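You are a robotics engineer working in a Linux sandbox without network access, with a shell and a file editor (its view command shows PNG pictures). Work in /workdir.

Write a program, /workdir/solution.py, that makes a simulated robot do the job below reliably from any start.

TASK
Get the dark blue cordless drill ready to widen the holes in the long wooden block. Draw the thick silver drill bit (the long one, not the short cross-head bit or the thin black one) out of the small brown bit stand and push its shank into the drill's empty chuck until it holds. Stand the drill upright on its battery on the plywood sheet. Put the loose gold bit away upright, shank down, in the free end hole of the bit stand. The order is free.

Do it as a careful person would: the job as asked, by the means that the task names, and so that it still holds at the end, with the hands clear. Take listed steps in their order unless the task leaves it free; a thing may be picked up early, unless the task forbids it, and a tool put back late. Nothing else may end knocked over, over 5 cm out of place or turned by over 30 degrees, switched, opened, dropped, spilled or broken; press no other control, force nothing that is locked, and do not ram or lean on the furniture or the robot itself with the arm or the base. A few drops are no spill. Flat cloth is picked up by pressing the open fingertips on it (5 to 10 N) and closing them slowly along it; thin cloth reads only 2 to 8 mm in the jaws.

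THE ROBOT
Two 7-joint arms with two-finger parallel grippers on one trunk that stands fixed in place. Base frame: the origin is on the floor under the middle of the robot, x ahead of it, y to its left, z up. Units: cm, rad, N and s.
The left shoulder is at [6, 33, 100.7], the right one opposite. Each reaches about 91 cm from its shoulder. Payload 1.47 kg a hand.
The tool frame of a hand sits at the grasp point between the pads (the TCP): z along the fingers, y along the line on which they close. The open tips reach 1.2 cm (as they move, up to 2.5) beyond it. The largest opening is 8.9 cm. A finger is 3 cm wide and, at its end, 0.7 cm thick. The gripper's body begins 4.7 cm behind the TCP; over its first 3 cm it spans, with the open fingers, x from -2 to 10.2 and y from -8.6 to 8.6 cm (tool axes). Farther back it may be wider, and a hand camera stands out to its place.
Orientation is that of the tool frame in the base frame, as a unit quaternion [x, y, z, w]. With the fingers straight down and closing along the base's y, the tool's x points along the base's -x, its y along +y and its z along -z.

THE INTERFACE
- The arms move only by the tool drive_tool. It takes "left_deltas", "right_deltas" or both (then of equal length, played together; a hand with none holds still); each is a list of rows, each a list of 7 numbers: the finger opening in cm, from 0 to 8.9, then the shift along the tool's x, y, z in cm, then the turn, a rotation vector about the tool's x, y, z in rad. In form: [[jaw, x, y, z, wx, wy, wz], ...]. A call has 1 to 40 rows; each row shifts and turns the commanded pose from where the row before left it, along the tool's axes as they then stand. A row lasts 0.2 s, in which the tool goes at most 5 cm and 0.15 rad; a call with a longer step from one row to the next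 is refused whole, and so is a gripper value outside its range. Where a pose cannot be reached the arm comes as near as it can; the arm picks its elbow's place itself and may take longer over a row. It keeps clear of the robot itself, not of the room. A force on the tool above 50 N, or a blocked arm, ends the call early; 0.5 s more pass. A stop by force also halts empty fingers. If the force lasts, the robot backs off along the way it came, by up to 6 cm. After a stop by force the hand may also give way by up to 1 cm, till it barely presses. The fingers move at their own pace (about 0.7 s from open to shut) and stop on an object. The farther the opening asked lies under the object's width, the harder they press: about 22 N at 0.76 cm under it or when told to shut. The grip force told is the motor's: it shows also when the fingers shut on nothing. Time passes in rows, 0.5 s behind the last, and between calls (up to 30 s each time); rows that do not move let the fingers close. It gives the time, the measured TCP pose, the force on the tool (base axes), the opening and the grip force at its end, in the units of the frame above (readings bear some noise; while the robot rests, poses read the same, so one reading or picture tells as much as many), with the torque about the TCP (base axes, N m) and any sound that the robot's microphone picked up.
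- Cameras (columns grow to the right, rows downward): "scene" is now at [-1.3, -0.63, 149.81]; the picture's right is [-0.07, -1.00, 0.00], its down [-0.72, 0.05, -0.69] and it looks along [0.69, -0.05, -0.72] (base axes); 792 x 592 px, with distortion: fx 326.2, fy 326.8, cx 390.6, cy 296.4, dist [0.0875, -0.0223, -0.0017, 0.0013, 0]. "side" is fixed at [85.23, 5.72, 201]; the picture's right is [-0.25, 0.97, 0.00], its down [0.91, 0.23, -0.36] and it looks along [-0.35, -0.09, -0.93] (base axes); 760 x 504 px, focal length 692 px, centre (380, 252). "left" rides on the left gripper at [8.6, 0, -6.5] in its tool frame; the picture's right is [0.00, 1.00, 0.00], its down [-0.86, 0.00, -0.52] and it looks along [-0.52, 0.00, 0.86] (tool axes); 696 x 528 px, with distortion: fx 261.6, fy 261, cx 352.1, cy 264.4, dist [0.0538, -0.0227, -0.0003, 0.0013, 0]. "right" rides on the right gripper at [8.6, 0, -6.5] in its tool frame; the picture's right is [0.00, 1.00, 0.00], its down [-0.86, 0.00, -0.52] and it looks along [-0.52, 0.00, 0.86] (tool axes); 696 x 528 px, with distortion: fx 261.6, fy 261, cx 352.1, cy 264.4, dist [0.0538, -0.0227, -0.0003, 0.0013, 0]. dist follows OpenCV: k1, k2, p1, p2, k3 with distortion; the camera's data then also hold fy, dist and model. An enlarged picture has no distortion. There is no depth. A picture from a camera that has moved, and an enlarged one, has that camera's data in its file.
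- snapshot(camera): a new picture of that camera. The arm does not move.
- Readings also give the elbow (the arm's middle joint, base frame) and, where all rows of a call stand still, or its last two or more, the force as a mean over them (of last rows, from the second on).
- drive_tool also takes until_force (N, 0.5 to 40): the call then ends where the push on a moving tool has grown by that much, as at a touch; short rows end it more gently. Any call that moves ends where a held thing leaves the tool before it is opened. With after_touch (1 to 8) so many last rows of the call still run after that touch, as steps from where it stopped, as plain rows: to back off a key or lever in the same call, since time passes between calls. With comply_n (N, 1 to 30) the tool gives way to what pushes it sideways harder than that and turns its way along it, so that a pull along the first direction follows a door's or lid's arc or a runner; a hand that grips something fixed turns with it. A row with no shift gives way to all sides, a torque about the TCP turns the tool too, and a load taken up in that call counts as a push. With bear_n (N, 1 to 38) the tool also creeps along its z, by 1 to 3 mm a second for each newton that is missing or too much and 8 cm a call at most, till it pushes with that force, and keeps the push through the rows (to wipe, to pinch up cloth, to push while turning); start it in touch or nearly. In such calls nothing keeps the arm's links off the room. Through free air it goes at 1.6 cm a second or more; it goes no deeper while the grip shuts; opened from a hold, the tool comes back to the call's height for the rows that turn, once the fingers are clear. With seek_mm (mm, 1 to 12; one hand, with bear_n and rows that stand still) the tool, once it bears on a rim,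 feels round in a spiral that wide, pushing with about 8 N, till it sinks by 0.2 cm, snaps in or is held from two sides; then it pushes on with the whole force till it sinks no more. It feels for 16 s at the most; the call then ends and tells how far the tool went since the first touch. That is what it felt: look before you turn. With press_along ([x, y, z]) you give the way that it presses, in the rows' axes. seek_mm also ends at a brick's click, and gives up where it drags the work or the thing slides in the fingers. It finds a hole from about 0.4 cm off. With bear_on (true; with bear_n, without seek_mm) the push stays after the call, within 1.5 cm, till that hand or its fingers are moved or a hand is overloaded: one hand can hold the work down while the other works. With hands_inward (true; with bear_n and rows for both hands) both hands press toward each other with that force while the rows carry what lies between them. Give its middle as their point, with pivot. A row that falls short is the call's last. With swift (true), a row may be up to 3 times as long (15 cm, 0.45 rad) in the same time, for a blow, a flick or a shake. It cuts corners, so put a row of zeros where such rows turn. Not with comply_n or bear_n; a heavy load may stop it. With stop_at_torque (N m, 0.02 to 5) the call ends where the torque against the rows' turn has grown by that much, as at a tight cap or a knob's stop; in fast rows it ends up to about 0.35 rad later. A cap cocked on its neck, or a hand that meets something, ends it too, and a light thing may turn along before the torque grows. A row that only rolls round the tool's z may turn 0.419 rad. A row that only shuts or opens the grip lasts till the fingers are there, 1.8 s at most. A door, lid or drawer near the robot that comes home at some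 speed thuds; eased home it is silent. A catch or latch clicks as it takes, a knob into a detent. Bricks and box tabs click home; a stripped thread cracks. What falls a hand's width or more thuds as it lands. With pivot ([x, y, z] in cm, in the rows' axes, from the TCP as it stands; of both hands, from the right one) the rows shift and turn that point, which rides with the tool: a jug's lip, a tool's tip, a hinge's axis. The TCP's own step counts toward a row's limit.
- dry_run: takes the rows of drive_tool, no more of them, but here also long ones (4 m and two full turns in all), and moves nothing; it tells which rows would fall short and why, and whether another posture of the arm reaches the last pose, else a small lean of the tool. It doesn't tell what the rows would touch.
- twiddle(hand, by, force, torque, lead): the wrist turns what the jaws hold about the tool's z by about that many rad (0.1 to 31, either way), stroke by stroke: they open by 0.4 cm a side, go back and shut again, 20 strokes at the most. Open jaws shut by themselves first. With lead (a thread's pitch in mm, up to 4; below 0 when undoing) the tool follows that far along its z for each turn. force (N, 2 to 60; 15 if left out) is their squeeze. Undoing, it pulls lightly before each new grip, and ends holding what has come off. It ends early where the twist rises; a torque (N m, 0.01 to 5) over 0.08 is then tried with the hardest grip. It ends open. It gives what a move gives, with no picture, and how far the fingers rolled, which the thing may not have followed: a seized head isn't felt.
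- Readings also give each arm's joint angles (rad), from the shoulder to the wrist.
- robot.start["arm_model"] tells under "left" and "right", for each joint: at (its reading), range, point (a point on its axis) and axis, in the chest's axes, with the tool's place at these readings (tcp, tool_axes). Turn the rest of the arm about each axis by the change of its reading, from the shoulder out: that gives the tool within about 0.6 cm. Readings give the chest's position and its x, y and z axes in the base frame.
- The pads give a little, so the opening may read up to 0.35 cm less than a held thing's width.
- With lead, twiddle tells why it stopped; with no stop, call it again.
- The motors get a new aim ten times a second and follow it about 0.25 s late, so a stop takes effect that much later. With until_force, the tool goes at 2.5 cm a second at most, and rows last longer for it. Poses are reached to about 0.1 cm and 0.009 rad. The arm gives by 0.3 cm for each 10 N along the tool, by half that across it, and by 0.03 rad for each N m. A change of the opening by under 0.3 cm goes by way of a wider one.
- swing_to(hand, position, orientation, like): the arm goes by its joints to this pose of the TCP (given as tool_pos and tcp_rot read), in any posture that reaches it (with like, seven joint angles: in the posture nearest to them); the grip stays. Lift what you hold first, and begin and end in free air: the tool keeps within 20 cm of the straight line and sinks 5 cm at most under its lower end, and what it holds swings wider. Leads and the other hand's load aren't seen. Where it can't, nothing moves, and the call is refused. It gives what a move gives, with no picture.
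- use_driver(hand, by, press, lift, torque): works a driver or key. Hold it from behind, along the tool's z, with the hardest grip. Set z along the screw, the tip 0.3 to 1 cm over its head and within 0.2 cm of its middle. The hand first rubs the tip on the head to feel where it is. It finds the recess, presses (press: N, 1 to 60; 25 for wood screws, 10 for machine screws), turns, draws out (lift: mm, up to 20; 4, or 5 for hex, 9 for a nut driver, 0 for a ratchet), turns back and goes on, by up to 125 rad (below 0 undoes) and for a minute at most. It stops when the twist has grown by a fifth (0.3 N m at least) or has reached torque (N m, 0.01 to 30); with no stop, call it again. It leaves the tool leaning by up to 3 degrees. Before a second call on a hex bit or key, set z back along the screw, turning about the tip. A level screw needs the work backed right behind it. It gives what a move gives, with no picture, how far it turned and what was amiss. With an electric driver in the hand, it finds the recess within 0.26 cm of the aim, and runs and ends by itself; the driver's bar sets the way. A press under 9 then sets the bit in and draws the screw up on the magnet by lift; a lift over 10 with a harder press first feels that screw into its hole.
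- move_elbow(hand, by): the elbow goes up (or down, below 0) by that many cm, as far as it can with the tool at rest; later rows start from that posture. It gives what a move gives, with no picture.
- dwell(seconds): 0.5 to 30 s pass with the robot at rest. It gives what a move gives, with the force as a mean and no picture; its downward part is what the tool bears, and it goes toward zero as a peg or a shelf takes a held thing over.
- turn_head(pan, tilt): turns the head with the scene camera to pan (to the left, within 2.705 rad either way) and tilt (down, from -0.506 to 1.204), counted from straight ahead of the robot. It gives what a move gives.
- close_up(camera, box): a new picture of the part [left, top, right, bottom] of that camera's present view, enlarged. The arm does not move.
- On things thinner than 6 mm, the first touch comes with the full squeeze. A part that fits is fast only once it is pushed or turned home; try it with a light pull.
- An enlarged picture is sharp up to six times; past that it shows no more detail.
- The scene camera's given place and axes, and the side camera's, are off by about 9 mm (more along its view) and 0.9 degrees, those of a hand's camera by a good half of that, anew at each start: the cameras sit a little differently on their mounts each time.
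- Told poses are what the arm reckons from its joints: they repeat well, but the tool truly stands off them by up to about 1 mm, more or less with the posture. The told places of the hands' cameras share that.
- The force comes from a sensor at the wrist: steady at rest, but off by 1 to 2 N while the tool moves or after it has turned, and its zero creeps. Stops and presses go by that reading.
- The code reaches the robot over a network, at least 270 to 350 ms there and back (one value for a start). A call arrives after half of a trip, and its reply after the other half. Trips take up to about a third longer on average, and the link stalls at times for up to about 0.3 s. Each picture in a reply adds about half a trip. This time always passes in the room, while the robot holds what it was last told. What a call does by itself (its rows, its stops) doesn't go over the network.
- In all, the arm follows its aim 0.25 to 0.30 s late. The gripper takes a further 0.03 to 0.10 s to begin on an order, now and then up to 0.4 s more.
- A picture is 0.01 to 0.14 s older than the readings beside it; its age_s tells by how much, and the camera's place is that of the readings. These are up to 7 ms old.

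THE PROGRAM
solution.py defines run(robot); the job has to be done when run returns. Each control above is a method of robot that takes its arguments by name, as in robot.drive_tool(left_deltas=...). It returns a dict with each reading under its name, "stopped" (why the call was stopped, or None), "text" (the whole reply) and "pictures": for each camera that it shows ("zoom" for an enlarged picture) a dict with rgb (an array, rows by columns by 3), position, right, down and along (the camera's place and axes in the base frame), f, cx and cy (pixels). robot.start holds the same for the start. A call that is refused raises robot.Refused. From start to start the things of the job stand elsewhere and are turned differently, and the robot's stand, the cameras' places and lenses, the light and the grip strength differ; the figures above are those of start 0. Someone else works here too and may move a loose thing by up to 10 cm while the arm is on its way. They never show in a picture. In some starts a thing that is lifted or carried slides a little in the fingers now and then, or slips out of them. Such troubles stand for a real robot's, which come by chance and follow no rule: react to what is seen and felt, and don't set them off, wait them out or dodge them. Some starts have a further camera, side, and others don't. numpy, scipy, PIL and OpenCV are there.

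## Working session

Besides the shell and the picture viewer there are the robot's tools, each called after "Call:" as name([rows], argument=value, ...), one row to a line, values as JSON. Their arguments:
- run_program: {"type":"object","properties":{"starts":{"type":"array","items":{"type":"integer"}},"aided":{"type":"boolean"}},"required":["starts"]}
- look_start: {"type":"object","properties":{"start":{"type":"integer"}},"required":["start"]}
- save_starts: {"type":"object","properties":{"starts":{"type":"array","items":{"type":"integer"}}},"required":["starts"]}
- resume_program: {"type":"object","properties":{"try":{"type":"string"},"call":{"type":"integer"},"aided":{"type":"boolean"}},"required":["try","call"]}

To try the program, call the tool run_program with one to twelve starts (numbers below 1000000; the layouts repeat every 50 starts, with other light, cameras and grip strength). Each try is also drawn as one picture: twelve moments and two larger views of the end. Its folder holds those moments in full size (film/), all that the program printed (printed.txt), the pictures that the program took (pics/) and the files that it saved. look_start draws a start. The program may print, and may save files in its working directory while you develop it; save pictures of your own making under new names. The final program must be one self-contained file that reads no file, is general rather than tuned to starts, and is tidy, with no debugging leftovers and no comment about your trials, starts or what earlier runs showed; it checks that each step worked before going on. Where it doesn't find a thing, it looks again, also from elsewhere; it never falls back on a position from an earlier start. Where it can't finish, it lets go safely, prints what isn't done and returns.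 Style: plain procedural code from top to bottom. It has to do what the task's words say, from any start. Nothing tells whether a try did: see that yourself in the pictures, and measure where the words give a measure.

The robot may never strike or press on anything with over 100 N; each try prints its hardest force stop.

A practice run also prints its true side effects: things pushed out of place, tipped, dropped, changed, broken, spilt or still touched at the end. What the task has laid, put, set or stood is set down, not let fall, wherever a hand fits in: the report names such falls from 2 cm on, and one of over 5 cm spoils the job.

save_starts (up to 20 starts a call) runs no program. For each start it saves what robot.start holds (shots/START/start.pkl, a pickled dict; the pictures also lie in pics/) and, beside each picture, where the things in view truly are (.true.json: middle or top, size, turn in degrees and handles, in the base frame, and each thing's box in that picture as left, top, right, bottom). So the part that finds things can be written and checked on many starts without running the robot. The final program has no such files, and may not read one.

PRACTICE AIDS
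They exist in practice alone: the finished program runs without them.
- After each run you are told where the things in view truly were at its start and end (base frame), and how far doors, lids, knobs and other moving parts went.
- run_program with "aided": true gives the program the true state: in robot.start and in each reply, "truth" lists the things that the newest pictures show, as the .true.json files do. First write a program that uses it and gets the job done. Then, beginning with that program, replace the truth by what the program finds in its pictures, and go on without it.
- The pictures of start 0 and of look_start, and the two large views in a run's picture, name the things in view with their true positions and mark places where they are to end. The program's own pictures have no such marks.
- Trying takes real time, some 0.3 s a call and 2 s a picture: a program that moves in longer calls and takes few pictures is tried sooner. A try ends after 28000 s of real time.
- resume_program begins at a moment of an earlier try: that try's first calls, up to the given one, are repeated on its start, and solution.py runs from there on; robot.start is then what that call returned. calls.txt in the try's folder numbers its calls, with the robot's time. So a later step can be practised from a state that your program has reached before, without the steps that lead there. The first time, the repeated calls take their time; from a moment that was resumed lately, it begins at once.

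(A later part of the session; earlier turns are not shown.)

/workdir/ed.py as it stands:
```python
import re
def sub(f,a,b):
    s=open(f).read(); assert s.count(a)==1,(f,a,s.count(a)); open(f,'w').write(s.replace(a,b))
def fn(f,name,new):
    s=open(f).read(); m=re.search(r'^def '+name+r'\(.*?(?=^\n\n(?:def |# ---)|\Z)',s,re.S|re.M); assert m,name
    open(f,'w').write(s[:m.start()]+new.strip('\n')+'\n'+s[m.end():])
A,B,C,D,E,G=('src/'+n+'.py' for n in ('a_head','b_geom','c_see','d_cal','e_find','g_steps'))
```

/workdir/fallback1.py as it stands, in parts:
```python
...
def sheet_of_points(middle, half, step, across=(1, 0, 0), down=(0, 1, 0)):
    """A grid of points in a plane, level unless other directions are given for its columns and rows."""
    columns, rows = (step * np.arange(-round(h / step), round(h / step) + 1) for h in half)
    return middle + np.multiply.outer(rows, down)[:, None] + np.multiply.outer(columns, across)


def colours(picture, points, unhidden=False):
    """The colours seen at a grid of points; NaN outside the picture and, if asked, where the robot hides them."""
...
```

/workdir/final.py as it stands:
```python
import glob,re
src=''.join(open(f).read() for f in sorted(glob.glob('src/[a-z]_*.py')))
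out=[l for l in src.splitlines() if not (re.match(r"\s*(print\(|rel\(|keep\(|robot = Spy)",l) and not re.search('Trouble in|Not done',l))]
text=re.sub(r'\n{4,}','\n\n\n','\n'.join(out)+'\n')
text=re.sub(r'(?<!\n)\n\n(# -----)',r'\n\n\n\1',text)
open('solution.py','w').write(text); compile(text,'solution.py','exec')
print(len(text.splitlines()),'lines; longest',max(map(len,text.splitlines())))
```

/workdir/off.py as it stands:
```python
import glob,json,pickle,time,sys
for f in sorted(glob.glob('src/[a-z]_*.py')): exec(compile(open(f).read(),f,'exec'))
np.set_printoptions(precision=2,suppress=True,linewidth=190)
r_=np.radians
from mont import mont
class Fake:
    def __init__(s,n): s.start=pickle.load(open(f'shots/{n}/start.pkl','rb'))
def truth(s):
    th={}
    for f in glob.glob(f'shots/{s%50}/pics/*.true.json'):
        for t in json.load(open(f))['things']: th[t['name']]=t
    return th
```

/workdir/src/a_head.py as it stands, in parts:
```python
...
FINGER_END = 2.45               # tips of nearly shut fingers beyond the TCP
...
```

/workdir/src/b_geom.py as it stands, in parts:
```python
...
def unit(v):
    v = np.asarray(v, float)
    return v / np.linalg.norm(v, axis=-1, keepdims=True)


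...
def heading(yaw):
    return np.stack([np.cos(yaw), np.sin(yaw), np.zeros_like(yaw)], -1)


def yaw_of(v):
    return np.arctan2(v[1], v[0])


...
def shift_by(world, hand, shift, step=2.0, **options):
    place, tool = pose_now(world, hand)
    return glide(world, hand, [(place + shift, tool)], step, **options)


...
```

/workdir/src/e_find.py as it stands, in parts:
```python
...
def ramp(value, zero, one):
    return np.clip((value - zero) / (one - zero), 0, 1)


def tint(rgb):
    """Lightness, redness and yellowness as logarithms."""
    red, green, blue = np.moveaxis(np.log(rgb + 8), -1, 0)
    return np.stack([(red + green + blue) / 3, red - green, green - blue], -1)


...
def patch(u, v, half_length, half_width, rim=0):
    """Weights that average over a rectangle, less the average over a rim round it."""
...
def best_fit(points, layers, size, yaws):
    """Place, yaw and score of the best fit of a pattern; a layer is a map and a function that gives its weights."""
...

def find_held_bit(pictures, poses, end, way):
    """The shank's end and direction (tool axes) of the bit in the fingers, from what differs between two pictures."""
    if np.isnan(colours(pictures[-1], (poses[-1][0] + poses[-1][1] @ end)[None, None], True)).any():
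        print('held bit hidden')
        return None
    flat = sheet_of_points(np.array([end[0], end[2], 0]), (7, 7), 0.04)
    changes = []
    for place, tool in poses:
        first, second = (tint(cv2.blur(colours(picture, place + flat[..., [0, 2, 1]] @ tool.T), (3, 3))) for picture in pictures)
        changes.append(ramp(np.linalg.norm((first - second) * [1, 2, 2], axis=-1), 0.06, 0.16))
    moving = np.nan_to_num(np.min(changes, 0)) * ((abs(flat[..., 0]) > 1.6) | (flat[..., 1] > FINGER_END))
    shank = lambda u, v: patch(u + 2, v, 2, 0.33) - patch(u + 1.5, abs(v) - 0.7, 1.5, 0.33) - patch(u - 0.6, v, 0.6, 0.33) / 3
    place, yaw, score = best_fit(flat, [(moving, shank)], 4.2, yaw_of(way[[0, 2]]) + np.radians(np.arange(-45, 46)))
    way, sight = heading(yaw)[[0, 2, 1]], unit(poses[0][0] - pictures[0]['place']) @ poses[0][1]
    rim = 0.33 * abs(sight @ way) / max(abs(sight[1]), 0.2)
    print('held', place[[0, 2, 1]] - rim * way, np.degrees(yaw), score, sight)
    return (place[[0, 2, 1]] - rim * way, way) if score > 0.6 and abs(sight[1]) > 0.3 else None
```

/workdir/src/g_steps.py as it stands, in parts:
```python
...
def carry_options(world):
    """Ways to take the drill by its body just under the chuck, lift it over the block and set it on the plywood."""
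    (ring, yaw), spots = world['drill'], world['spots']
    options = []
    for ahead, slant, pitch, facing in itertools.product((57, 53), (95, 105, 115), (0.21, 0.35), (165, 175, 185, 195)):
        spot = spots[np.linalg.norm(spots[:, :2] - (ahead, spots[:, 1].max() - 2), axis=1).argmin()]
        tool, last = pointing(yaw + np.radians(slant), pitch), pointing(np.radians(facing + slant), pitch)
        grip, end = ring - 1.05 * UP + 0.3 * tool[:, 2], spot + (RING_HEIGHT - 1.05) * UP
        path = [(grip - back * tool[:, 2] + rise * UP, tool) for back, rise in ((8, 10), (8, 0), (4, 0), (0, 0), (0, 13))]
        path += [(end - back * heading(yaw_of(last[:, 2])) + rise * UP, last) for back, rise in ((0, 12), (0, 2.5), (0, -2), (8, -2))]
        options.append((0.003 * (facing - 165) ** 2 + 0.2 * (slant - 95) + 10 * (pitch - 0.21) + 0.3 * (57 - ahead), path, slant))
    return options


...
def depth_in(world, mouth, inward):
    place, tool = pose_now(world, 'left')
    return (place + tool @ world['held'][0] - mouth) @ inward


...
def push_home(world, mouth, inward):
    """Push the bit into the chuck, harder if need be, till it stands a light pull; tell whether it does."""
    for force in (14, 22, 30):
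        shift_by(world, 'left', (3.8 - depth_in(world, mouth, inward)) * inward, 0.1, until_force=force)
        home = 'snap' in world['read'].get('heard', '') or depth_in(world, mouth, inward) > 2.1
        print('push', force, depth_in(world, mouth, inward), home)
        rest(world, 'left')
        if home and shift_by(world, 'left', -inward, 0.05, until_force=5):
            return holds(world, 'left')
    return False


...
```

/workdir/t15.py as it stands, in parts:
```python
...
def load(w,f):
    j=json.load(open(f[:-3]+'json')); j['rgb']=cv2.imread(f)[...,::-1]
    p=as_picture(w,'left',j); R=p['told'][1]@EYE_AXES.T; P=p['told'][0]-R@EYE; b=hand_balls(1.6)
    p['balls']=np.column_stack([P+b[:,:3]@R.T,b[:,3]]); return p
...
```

View /workdir/v/a.png

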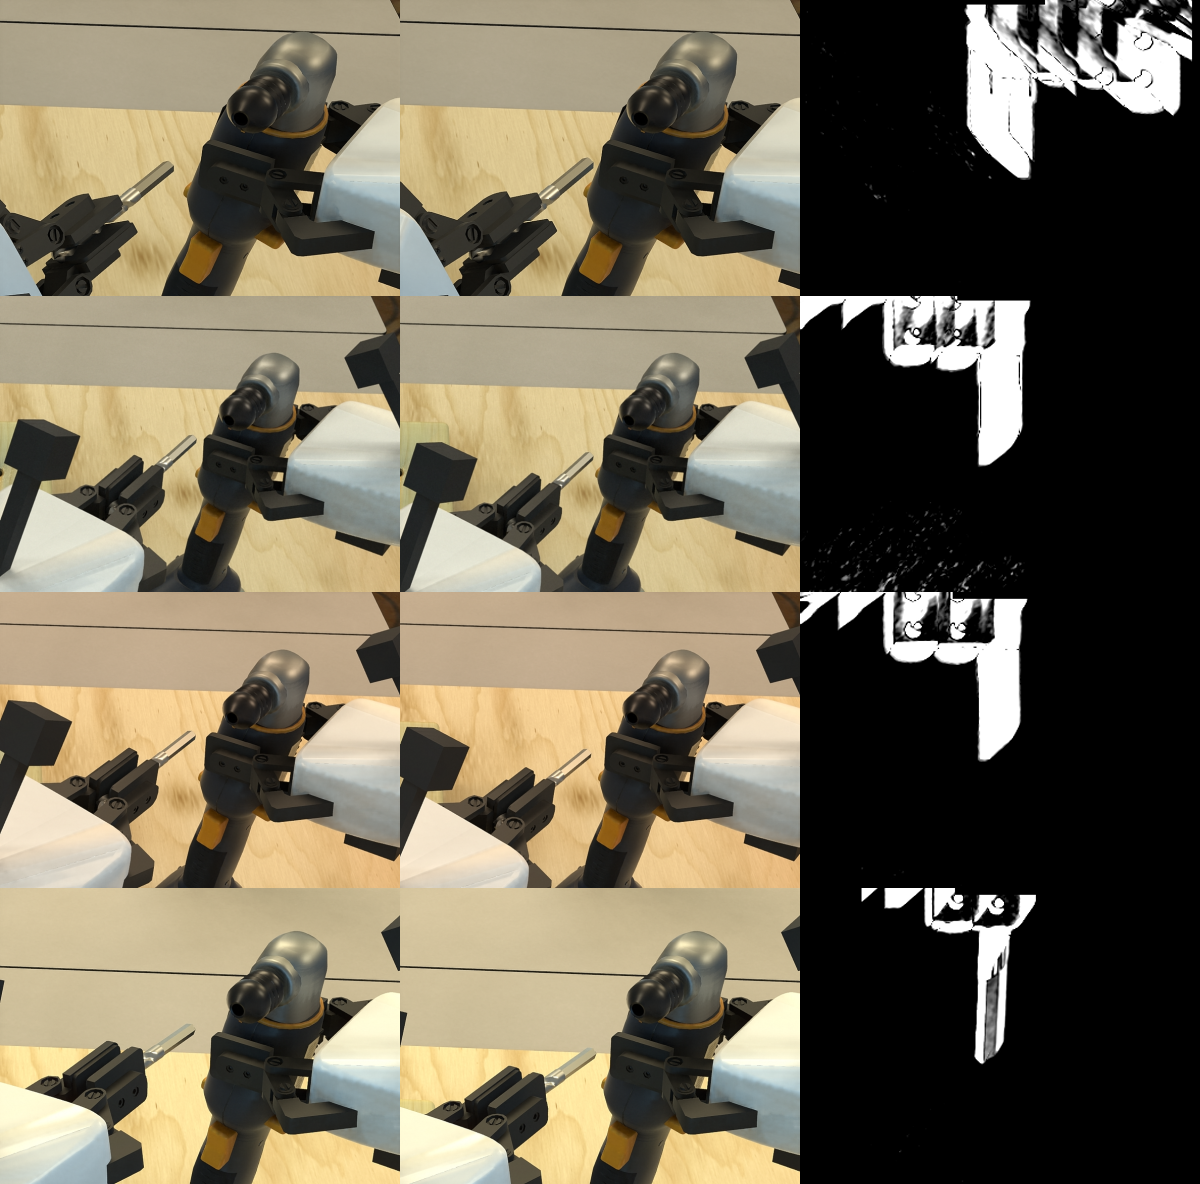

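```bash
cd /workdir && cat > e16.py <<'EOF'
exec(open('ed.py').read())
fn(E,'find_held_bit','''
def find_held_bit(pictures, poses, end, way):
    """The shank's end and direction (tool axes) of the bit in the fingers, from what differs between two pictures."""
    sight = unit(poses[0][0] - pictures[0]['place']) @ poses[0][1]
    if abs(sight[1]) < 0.25 or np.isnan(colours(pictures[-1], (poses[-1][0] + poses[-1][1] @ end)[None, None], True)).any():
        print('held bit hidden')
        return None
    flat = sheet_of_points(np.array([end[0], end[2], 0]), (7, 7), 0.04)
    changes = []
    for place, tool in poses:
        first, second = (tint(cv2.blur(colours(picture, place + flat[..., [0, 2, 1]] @ tool.T), (3, 3))) for picture in pictures)
        changes.append(ramp(np.linalg.norm((first - second) * [1, 2, 2], axis=-1), 0.05, 0.12))
    moving = np.nan_to_num(np.min(changes, 0)) * ((abs(flat[..., 0]) > 1.6) | (flat[..., 1] > FINGER_END))
    broadside = np.linalg.norm(np.cross(sight, way))
    half, rim = 0.33 * broadside / abs(sight[1]), 0.33 * abs(sight @ way) / broadside
    shank = lambda u, v: patch(u + 2, v, 2, half) - patch(u + 1.5, abs(v) - half - 0.37, 1.5, 0.33) - patch(u - 0.6, v, 0.6, half) / 3
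    place, yaw, score = best_fit(flat, [(moving, shank)], 4.4, yaw_of(way[[0, 2]]) + np.radians(np.arange(-45, 46)))
    way = heading(yaw)[[0, 2, 1]]
    print('held', place[[0, 2, 1]] - rim * way, np.degrees(yaw), score, sight)
    return (place[[0, 2, 1]] - rim * way, way) if score > 0.6 else None
''')
sub(G,"if home and shift_by(world, 'left', -inward, 0.05, until_force=5):","if home and shift_by(world, 'left', -max(depth_in(world, mouth, inward) - 1.3, 1) * inward, 0.05, until_force=5):")
EOF
cp src/e_find.py e_prev.py; python3 e16.py; cat > t24.py <<'EOF'
exec(open('off.py').read())
import builtins
new=find_held_bit; exec(open('e_prev.py').read()); old=find_held_bit
said=[]
def print(*a): said.append(a)
n=0
for f in sorted(glob.glob(sys.argv[1])):
    w,(pics,poses,mouth,inward)=pickle.load(open(f,'rb')); said.clear()
    old(pics,poses,*w['held']); new(pics,poses,*w['held']); a,b=said; n+=1
    if len(a)==1 or len(b)==1: builtins.print(f[5:-9],a[0],b[0]); continue
    if np.linalg.norm(a[1]-b[1])>0.12 or abs(a[2]-b[2])>2 or b[3]<0.8: builtins.print(f[5:-9],a[1],round(a[2]),'%.2f'%a[3],'->',b[1],round(b[2]),'%.2f'%b[3],b[4],'was',w['held'][0])
builtins.print(n)
EOF
(python3 t24.py 'runs/04*/*held.pkl' > o1.txt 2>&1 & python3 t24.py 'runs/03[3-9]*/*held.pkl' > o2.txt 2>&1; wait; cat o1.txt o2.txt | sed 's/  */ /g'); grep "^stand \[\|^lift\|^seated\|^raise\|^hole \[" runs/041_start84/log.txt | cut -c1-70; grep "<lift_bit" runs/041_start84/log.txt | sed -E 's/ q \[[^]]*\]//' | cut -c1-170
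```

```text
040_start68/k03 [0.07 0. 8.3 ] 84 0.71 -> [-0.05 0. 8.4 ] 88 0.72 [0.48 0.52 0.71] was [-0.04 -0. 7.69]
040_start68/k04 [-0.06 0. 8.36] 88 0.86 -> [-0.09 0. 8.41] 89 0.79 [0.28 0.68 0.68] was [0.07 0. 8.3 ]
040_start68/k11 [-6.34 0. 4.95] 127 0.47 -> [-7.08 0. 4.67] 149 0.44 [-0.27 -0.48 0.84] was [-5.48 0. 3.85]
040_start72/k03 [-0.32 0. 7.78] 94 0.76 -> [-0.22 0. 7.94] 93 0.89 [-0.5 -0.5 0.71] was [ 0.05 -0. 7.67]
040_start83/k08 [-7.15 0. 2.26] 178 0.54 -> [-7.34 0. 2.18] 177 0.50 [-0.65 -0.52 0.56] was [-7.21 0. 2.15]
041_start55/k03 [0.77 0. 7.88] 92 0.52 -> [0.36 0. 8.3 ] 84 0.73 [ 0.74 -0.27 0.62] was [0.02 0. 7.72]
041_start57/k03 [-0.49 0. 7.71] 92 0.56 -> [-0.24 0. 7.91] 95 0.83 [-0.66 -0.4 0.63] was [-0.11 0. 7.7 ]
041_start70/k03 [-0.35 0. 7.63] 91 0.58 -> [-0.1 0. 7.8] 93 0.85 [-0.65 -0.41 0.64] was [0.04 0. 7.63]
041_start74/k03 [-0.57 0. 7.93] 92 0.55 -> [-0.44 0. 7.96] 94 0.80 [-0.51 -0.57 0.65] was [-0.02 0. 7.64]
041_start74/k06 [-1.11 0. 7.82] 97 0.66 -> [-1.12 0. 7.88] 96 0.79 [ 0.26 -0.7 0.66] was [-1.19 0. 7.9 ]
041_start84/k03 [-1.93 0. 7.47] 110 0.77 -> [-1.93 0. 7.47] 110 0.63 [-0.25 0.67 0.69] was [-1.78 -0. 7.53]
041_start84/k04 [-1.96 0. 7.46] 112 0.80 -> [-1.96 0. 7.42] 112 0.68 [-0.27 0.68 0.68] was [-1.93 0. 7.47]
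53
033_start11/k03 [0.1 0. 7.51] 89 0.43 -> [0.14 0. 7.57] 89 0.55 [ 0.29 -0.69 0.67] was [-0.09 -0. 7.59]
034_start18/k11 held bit hidden held bit hidden
034_start21/k06 held bit hidden held bit hidden
034_start23/k03 [-0.18 0. 7.01] 87 0.58 -> [-0.2 0. 7.13] 89 0.70 [-0.31 -0.6 0.74] was [-0.16 0. 7.8 ]
034_start27/k03 [-0.28 0. 7.68] 90 0.87 -> [-0.28 0. 7.68] 90 0.76 [-0.1 0.69 0.72] was [-0.04 0. 7.67]
036_start15/k03 [0.12 0. 7.62] 90 0.85 -> [0.16 0. 7.62] 89 0.74 [-0.1 0.7 0.71] was [ 0.04 -0. 7.67]
036_start33/k10 [-6.92 0. 2.18] 178 0.54 -> [-7.07 0. 2.17] 175 0.42 [-0.65 -0.51 0.56] was [-7.27 0. 2.15]
037_start29/k19 [-7.46 0. 1.34] 182 0.54 -> [-7.52 0. 1.81] 184 0.83 [-0.71 -0.25 -0.66] was [-7.41 0. 2.15]
039_start30/k03 [0.16 0. 7.13] 100 0.61 -> [0.29 0. 7.43] 92 0.77 [-0.59 0.39 0.71] was [-0. 0. 7.72]
039_start30/k09 held bit hidden held bit hidden
61
stand [69.6   7.2  78.37] 96.00000000000001 0.7268286
hole [ 50.87 -28.04 107.43] [0.02 0.01 0.03]
stand [70.    6.4  78.37] 96.00000000000001 0.7487972
stand [70.21  6.47 78.37] 95.70000000000002 0.7962981
hole [70.69  1.28 78.35] [0.02 0.02]
lift [70.04  8.21 75.97] [ 0.03 -0.26 -0.97]
stand [70.    6.4  78.37] 96.00000000000001 0.7843046
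stand [70.21  6.54 78.37] 95.70000000000002 0.8040891
hole [70.69  1.29 78.33] [0.01 0.01]
hole [70.03  8.26 78.33] [0.02 0.02]
raise (0, -110)
seated True 2.191863271029135
stand [70.4   6.4  78.37] 96.00000000000001 0.76433694
stand [70.26  6.54 78.37] 95.70000000000002 0.78796
hole [70.04  8.28 78.35] [0.02 0.02]
   # 119 travel<reach<lift_bit<fit_silver_bit l t 241.6 [70.03, 8.33, 97.62] F [-0.1, -0.1, 0.1] op 8.87 0.1  
   # 120 play<rest<set_jaw<lift_bit l t 243.6 [70.05, 8.37, 97.62] F [-0.2, -0.1, 0.0] op 2.36 0.0  {'_mean force': [-0.27, -0.1, 0.03]}
   # 121 play<glide<lift_bit<fit_silver_bit l t 245.1 [69.88, 8.41, 89.74] F [-0.4, 0.2, 0.6] op 2.36 0.0  
   # 123 play<glide<lift_bit<fit_silver_bit l t 249.6 [69.88, 8.44, 83.7] F [0.0, -0.2, 0.0] op 2.36 0.0  
   # 125 play<rest<set_jaw<lift_bit l t 252.0 [69.87, 8.44, 83.72] F [-0.1, -0.2, 0.1] op 0.8 27.6  {'_mean force': [-0.06, -0.34, 0.02]}
   # 126 play<glide<shift_by<lift_bit l t 254.6 [69.88, 8.44, 87.7] F [-0.2, -0.2, -0.7] op 0.8 28.0  
   # 127 play<glide<lift_bit<fit_silver_bit l t 256.5 [69.89, 8.29, 97.59] F [0.3, -0.3, -0.7] op 0.8 27.9  
```

```bash
cd /workdir; grep "carry_drill\|^REL\|grip_drill" runs/041_start84/log.txt | head -16 | sed -E 's/ q \[[^]]*\]//' | cut -c1-170; echo; for d in runs/04[01]*; do echo -n "${d#runs/} "; grep "^REL" $d/log.txt | awk '{for(i=1;i<=NF;i++){if($i=="dz")printf "%s/",$(i+1); if($i=="tilt")printf "%s ",$(i+1)}}'; echo; done; ls runs/041_start84/film
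```

```text
   # 39 travel<reach<carry_drill<stand_drill l t 83.6 [72.75, 36.37, 125.76] F [0.0, -0.1, 0.1] op 8.87 0.0  
   # 40 travel<reach<carry_drill<stand_drill l t 85.8 [62.74, 24.92, 114.06] F [0.0, -0.2, 0.3] op 8.87 0.1  
   # 41 play<rest<set_jaw<grip_drill l t 87.2 [62.76, 24.91, 114.08] F [-0.1, -0.4, 0.2] op 8.87 0.0  {'_mean force': [-0.25, -0.29, 0.11]}
   # 43 play<glide<grip_drill<carry_drill l t 92.8 [62.58, 24.87, 103.99] F [-0.5, -0.2, 0.1] op 8.87 0.1  
   # 45 play<glide<grip_drill<carry_drill l t 95.8 [66.37, 25.1, 103.18] F [0.2, -0.1, -0.1] op 8.87 0.0  
   # 47 play<glide<grip_drill<carry_drill l t 98.9 [70.35, 25.26, 102.38] F [-0.4, -0.3, 0.3] op 8.87 0.1  
   # 48 play<rest<set_jaw<grip_drill l t 100.7 [70.33, 25.18, 102.37] F [0.9, -2.6, -0.2] op 5.57 27.6  {'_mean force': [0.15, -1.27, 0.13]}
REL grip [ 3.55  2.51 -1.4 ] dz -8.02 yaw -93 -90.0 tilt 0 roll -0.0 op 5.57 [ 0.9 -2.6 -0.2]
   # 49 play<glide<carry_drill<stand_drill l t 105.8 [70.42, 25.21, 115.38] F [-0.3, 0.0, -15.2] op 5.36 22.5  
REL carry [ 2.59  2.22 -1.16] dz -9.03 yaw -86 -83.0 tilt 5 roll 0.2 op 5.36 [ -0.3   0.  -15.2]
   # 50 play<glide<carry_drill<stand_drill l t 115.4 [57.01, -32.08, 115.51] F [0.4, 0.4, -15.0] op 5.36 27.3  
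REL carry [ 2.59  2.24 -1.03] dz -9.06 yaw -86 -176.0 tilt 5 roll 0.9 op 5.36 [  0.4   0.4 -15. ]
   # 51 play<glide<carry_drill<stand_drill l t 120.1 [56.94, -32.05, 106.08] F [0.3, 0.3, -14.9] op 5.36 27.9  
REL carry [ 2.61  2.29 -1.07] dz -9.03 yaw -86 -176.0 tilt 5 roll 1.0 op 5.36 [  0.3   0.3 -14.9]
   # 52 play<glide<shift_by<carry_drill l t 122.7 [56.91, -32.04, 105.15] F [-0.1, 0.4, -10.3] op 5.36 27.7 in row 9 (left hand): TOUCH 
   # 53 play<glide<shift_by<carry_drill l t 124.2 [56.83, -32.02, 105.17] F [-0.3, 1.4, -2.7] op 5.36 26.9  

040_start39 -8.01/0 -8.14/3 -8.19/4 -8.23/4 -19.8/0 
040_start52 -8.13/0 -8.89/4 -8.85/4 -8.91/4 -19.96/0 
040_start65 -7.99/0 -8.1/2 -8.09/3 -8.07/3 -19.8/0 
040_start67 -8.33/0 -8.4/2 -8.98/4 -9.02/3 -20.06/0 
040_start68 -8.15/0 -8.54/4 -9.13/1 -9.12/1 -19.99/0 
040_start72 -8.0/0 -8.2/4 -8.25/5 -8.23/4 -19.86/0 
040_start76 -8.09/0 -8.67/6 -8.76/5 -8.75/5 -19.92/0 
040_start77 -8.03/0 -8.19/3 -8.28/4 -8.26/4 -19.78/0 
040_start81 -8.13/0 -8.24/3 -8.39/4 -8.42/3 -19.99/0 
040_start83 -8.19/0 -8.81/1 -8.81/1 -8.87/1 -20.06/0 
041_start117 -8.02/0 -9.07/7 -9.19/7 -9.17/7 -19.79/0 
041_start50 -7.94/0 -9.12/9 -9.1/8 -9.12/8 -19.74/0 
041_start53 -7.96/0 -8.2/3 -8.36/5 -8.28/4 -19.71/0 
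041_start55 -8.07/0 -8.93/10 -9.24/10 -9.19/10 -19.7/0 
041_start57 -8.01/0 -8.31/4 -8.46/5 -8.47/5 -19.9/0 
041_start59 -8.04/0 -9.1/7 -9.13/6 -9.12/7 -19.75/0 
041_start62 -8.2/0 -8.28/3 -8.36/3 -8.3/3 -19.97/0 
041_start70 -8.17/0 -8.56/4 -8.88/6 -8.95/5 -19.99/0 
041_start74 -8.05/0 -8.6/5 -8.93/4 -8.98/4 -19.91/0 
041_start84 -8.02/0 -9.03/5 -9.06/5 -9.03/5 -19.76/0 
041_start86 -8.14/0 -8.35/3 -8.45/4 -8.4/4 -20.0/0 
041_start88 -8.01/0 -8.24/4 -8.34/5 -8.34/4 -19.87/0 
00_0s.png
01_21s.png
02_40s.png
03_60s.png
04_106s.png
05_138s.png
06_166s.png
07_208s.png
08_264s.png
09_334s.png
10_399s.png
11_489s.png
```

View /workdir/runs/041_start84/film.png

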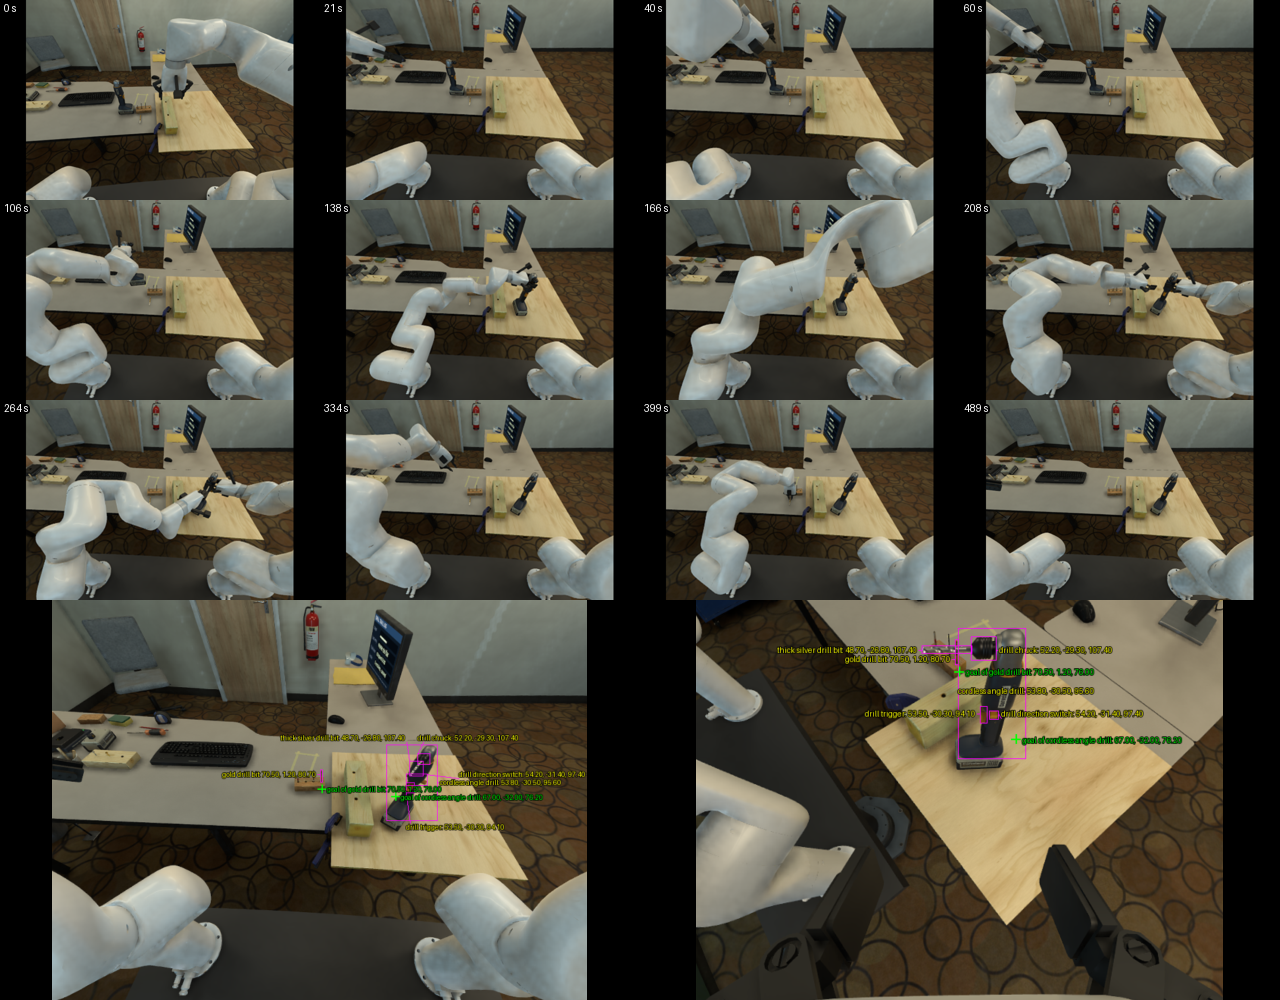

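```bash
cd /workdir && cat > e17.py <<'EOF'
exec(open('ed.py').read())
sub(G,"(4, 0), (0, 0), (0, 13))]","(4, 0), (0, 0), (0, 15))]")
sub(G,"in ((0, 12), (0, 2.5),","in ((0, 14), (0, 2.5),")
EOF
grep -c "(0, 15))\]" src/g_steps.py || python3 e17.py; python3 final.py && python3 - <<'EOF'
import ast,re
s=open('solution.py').read(); t=ast.parse(s)
names=[n.name for n in t.body if isinstance(n,(ast.FunctionDef,ast.ClassDef))]+[x.id for n in t.body if isinstance(n,ast.Assign) for x in ast.walk(n.targets[0]) if isinstance(x,ast.Name)]+[a.asname or a.name for n in t.body if isinstance(n,(ast.Import,ast.ImportFrom)) for a in n.names]
used={x.id for x in ast.walk(t) if isinstance(x,ast.Name) and isinstance(x.ctx,ast.Load)}
print('unused top',[n for n in names if n not in used])
import builtins
for f in t.body:
    if isinstance(f,ast.FunctionDef):
        st={x.id for x in ast.walk(f) if isinstance(x,ast.Name) and isinstance(x.ctx,ast.Store)}|{a.arg for a in ast.walk(f) if isinstance(a,ast.arg)}|{h.name for h in ast.walk(f) if isinstance(h,ast.ExceptHandler) and h.name}
        ld={x.id for x in ast.walk(f) if isinstance(x,ast.Name) and isinstance(x.ctx,ast.Load)}
        a=st-ld-{'_'}; b=ld-st-set(names)-set(dir(builtins)); c=st&set(names)
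        if a or b or c: print(f.name,'unused',a,'undefined',b,'shadows',c)
print([ (i+1,len(l)) for i,l in enumerate(s.splitlines()) if len(l)>132])
print(re.findall(r'.*print\(.*',s))
EOF
```

```text
0
1302 lines; longest 149
unused top ['run', 'minimize']
two_turns unused set() undefined set() shadows {'rest'}
colours unused set() undefined set() shadows {'reach'}
calibrate unused set() undefined {'misses'} shadows set()
[(211, 135), (432, 134), (591, 149), (765, 134), (845, 134), (927, 134), (998, 133), (1001, 135)]
["            print(f'Trouble in {name}: {trouble}')", "    print(f'Not done: {name}')", "        print('Not done: standing the drill on the plywood, fitting the silver bit and putting the gold bit away')", "        print('Not done: fitting the silver bit')"]
```

```bash
cd /workdir && ls && cat final.py && cat ed.py && wc -l src/* && grep -n "minimize" src/* ; awk 'length>130 {print FILENAME": "FNR": "length}' src/*.py
```

```text
base.py
e1.py
e10.py
e11.py
e12.py
e13.py
e14.py
e15.py
e16.py
e17.py
e2.py
e3.py
e4.py
e5.py
e6.py
e7.py
e8.py
e9.py
e_prev.py
ed.py
fallback1.py
final.py
kin.py
lg.sh
lq.sh
lt.sh
m1.py
m2.py
mk.sh
mont.py
o1.txt
o2.txt
off.py
pics
r15.sh
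runs
shots
solution.py
src
src_old1
src_old2
src_old3
src_old4
start0
t1.py
t10.py
t11.py
t12.py
t13.py
t14.py
t15.py
t16.py
t17.py
t18.py
t19.py
t2.py
t20.py
t21.py
t22.py
t23.py
t24.py
t3.py
t4.py
t5.py
t6.py
t7.py
t8.py
t9.py
tab.py
v
x1.py
x10.py
x10a.py
x11.py
x12.py
x13.py
x14.py
x15.py
x2.py
x3.py
x4.py
x5.py
x6.py
x7.py
x8.py
x9.py
xl.py
import glob,re
src=''.join(open(f).read() for f in sorted(glob.glob('src/[a-z]_*.py')))
out=[l for l in src.splitlines() if not (re.match(r"\s*(print\(|rel\(|keep\(|robot = Spy)",l) and not re.search('Trouble in|Not done',l))]
text=re.sub(r'\n{4,}','\n\n\n','\n'.join(out)+'\n')
text=re.sub(r'(?<!\n)\n\n(# -----)',r'\n\n\n\1',text)
open('solution.py','w').write(text); compile(text,'solution.py','exec')
print(len(text.splitlines()),'lines; longest',max(map(len,text.splitlines())))
import re
def sub(f,a,b):
    s=open(f).read(); assert s.count(a)==1,(f,a,s.count(a)); open(f,'w').write(s.replace(a,b))
def fn(f,name,new):
    s=open(f).read(); m=re.search(r'^def '+name+r'\(.*?(?=^\n\n(?:def |# ---)|\Z)',s,re.S|re.M); assert m,name
    open(f,'w').write(s[:m.start()]+new.strip('\n')+'\n'+s[m.end():])
A,B,C,D,E,G=('src/'+n+'.py' for n in ('a_head','b_geom','c_see','d_cal','e_find','g_steps'))
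   35 src/a_head.py
  325 src/b_geom.py
   91 src/c_see.py
   49 src/d_cal.py
   52 src/dbg.py
  285 src/e_find.py
  553 src/g_steps.py
    7 src/wrap.py
 1397 total
src/a_head.py:10:from scipy.optimize import least_squares, minimize
src/b_geom.py: 149: 132
src/b_geom.py: 176: 135
src/c_see.py: 7: 131
src/c_see.py: 30: 131
src/c_see.py: 73: 134
src/dbg.py: 18: 156
src/dbg.py: 23: 154
src/dbg.py: 24: 325
src/dbg.py: 32: 150
src/dbg.py: 36: 243
src/dbg.py: 40: 183
src/dbg.py: 52: 151
src/e_find.py: 65: 132
src/e_find.py: 78: 131
src/e_find.py: 94: 149
src/e_find.py: 100: 131
src/e_find.py: 126: 132
src/e_find.py: 155: 131
src/e_find.py: 281: 134
src/g_steps.py: 77: 134
src/g_steps.py: 104: 131
src/g_steps.py: 161: 134
src/g_steps.py: 236: 133
src/g_steps.py: 239: 135
src/g_steps.py: 286: 131
```

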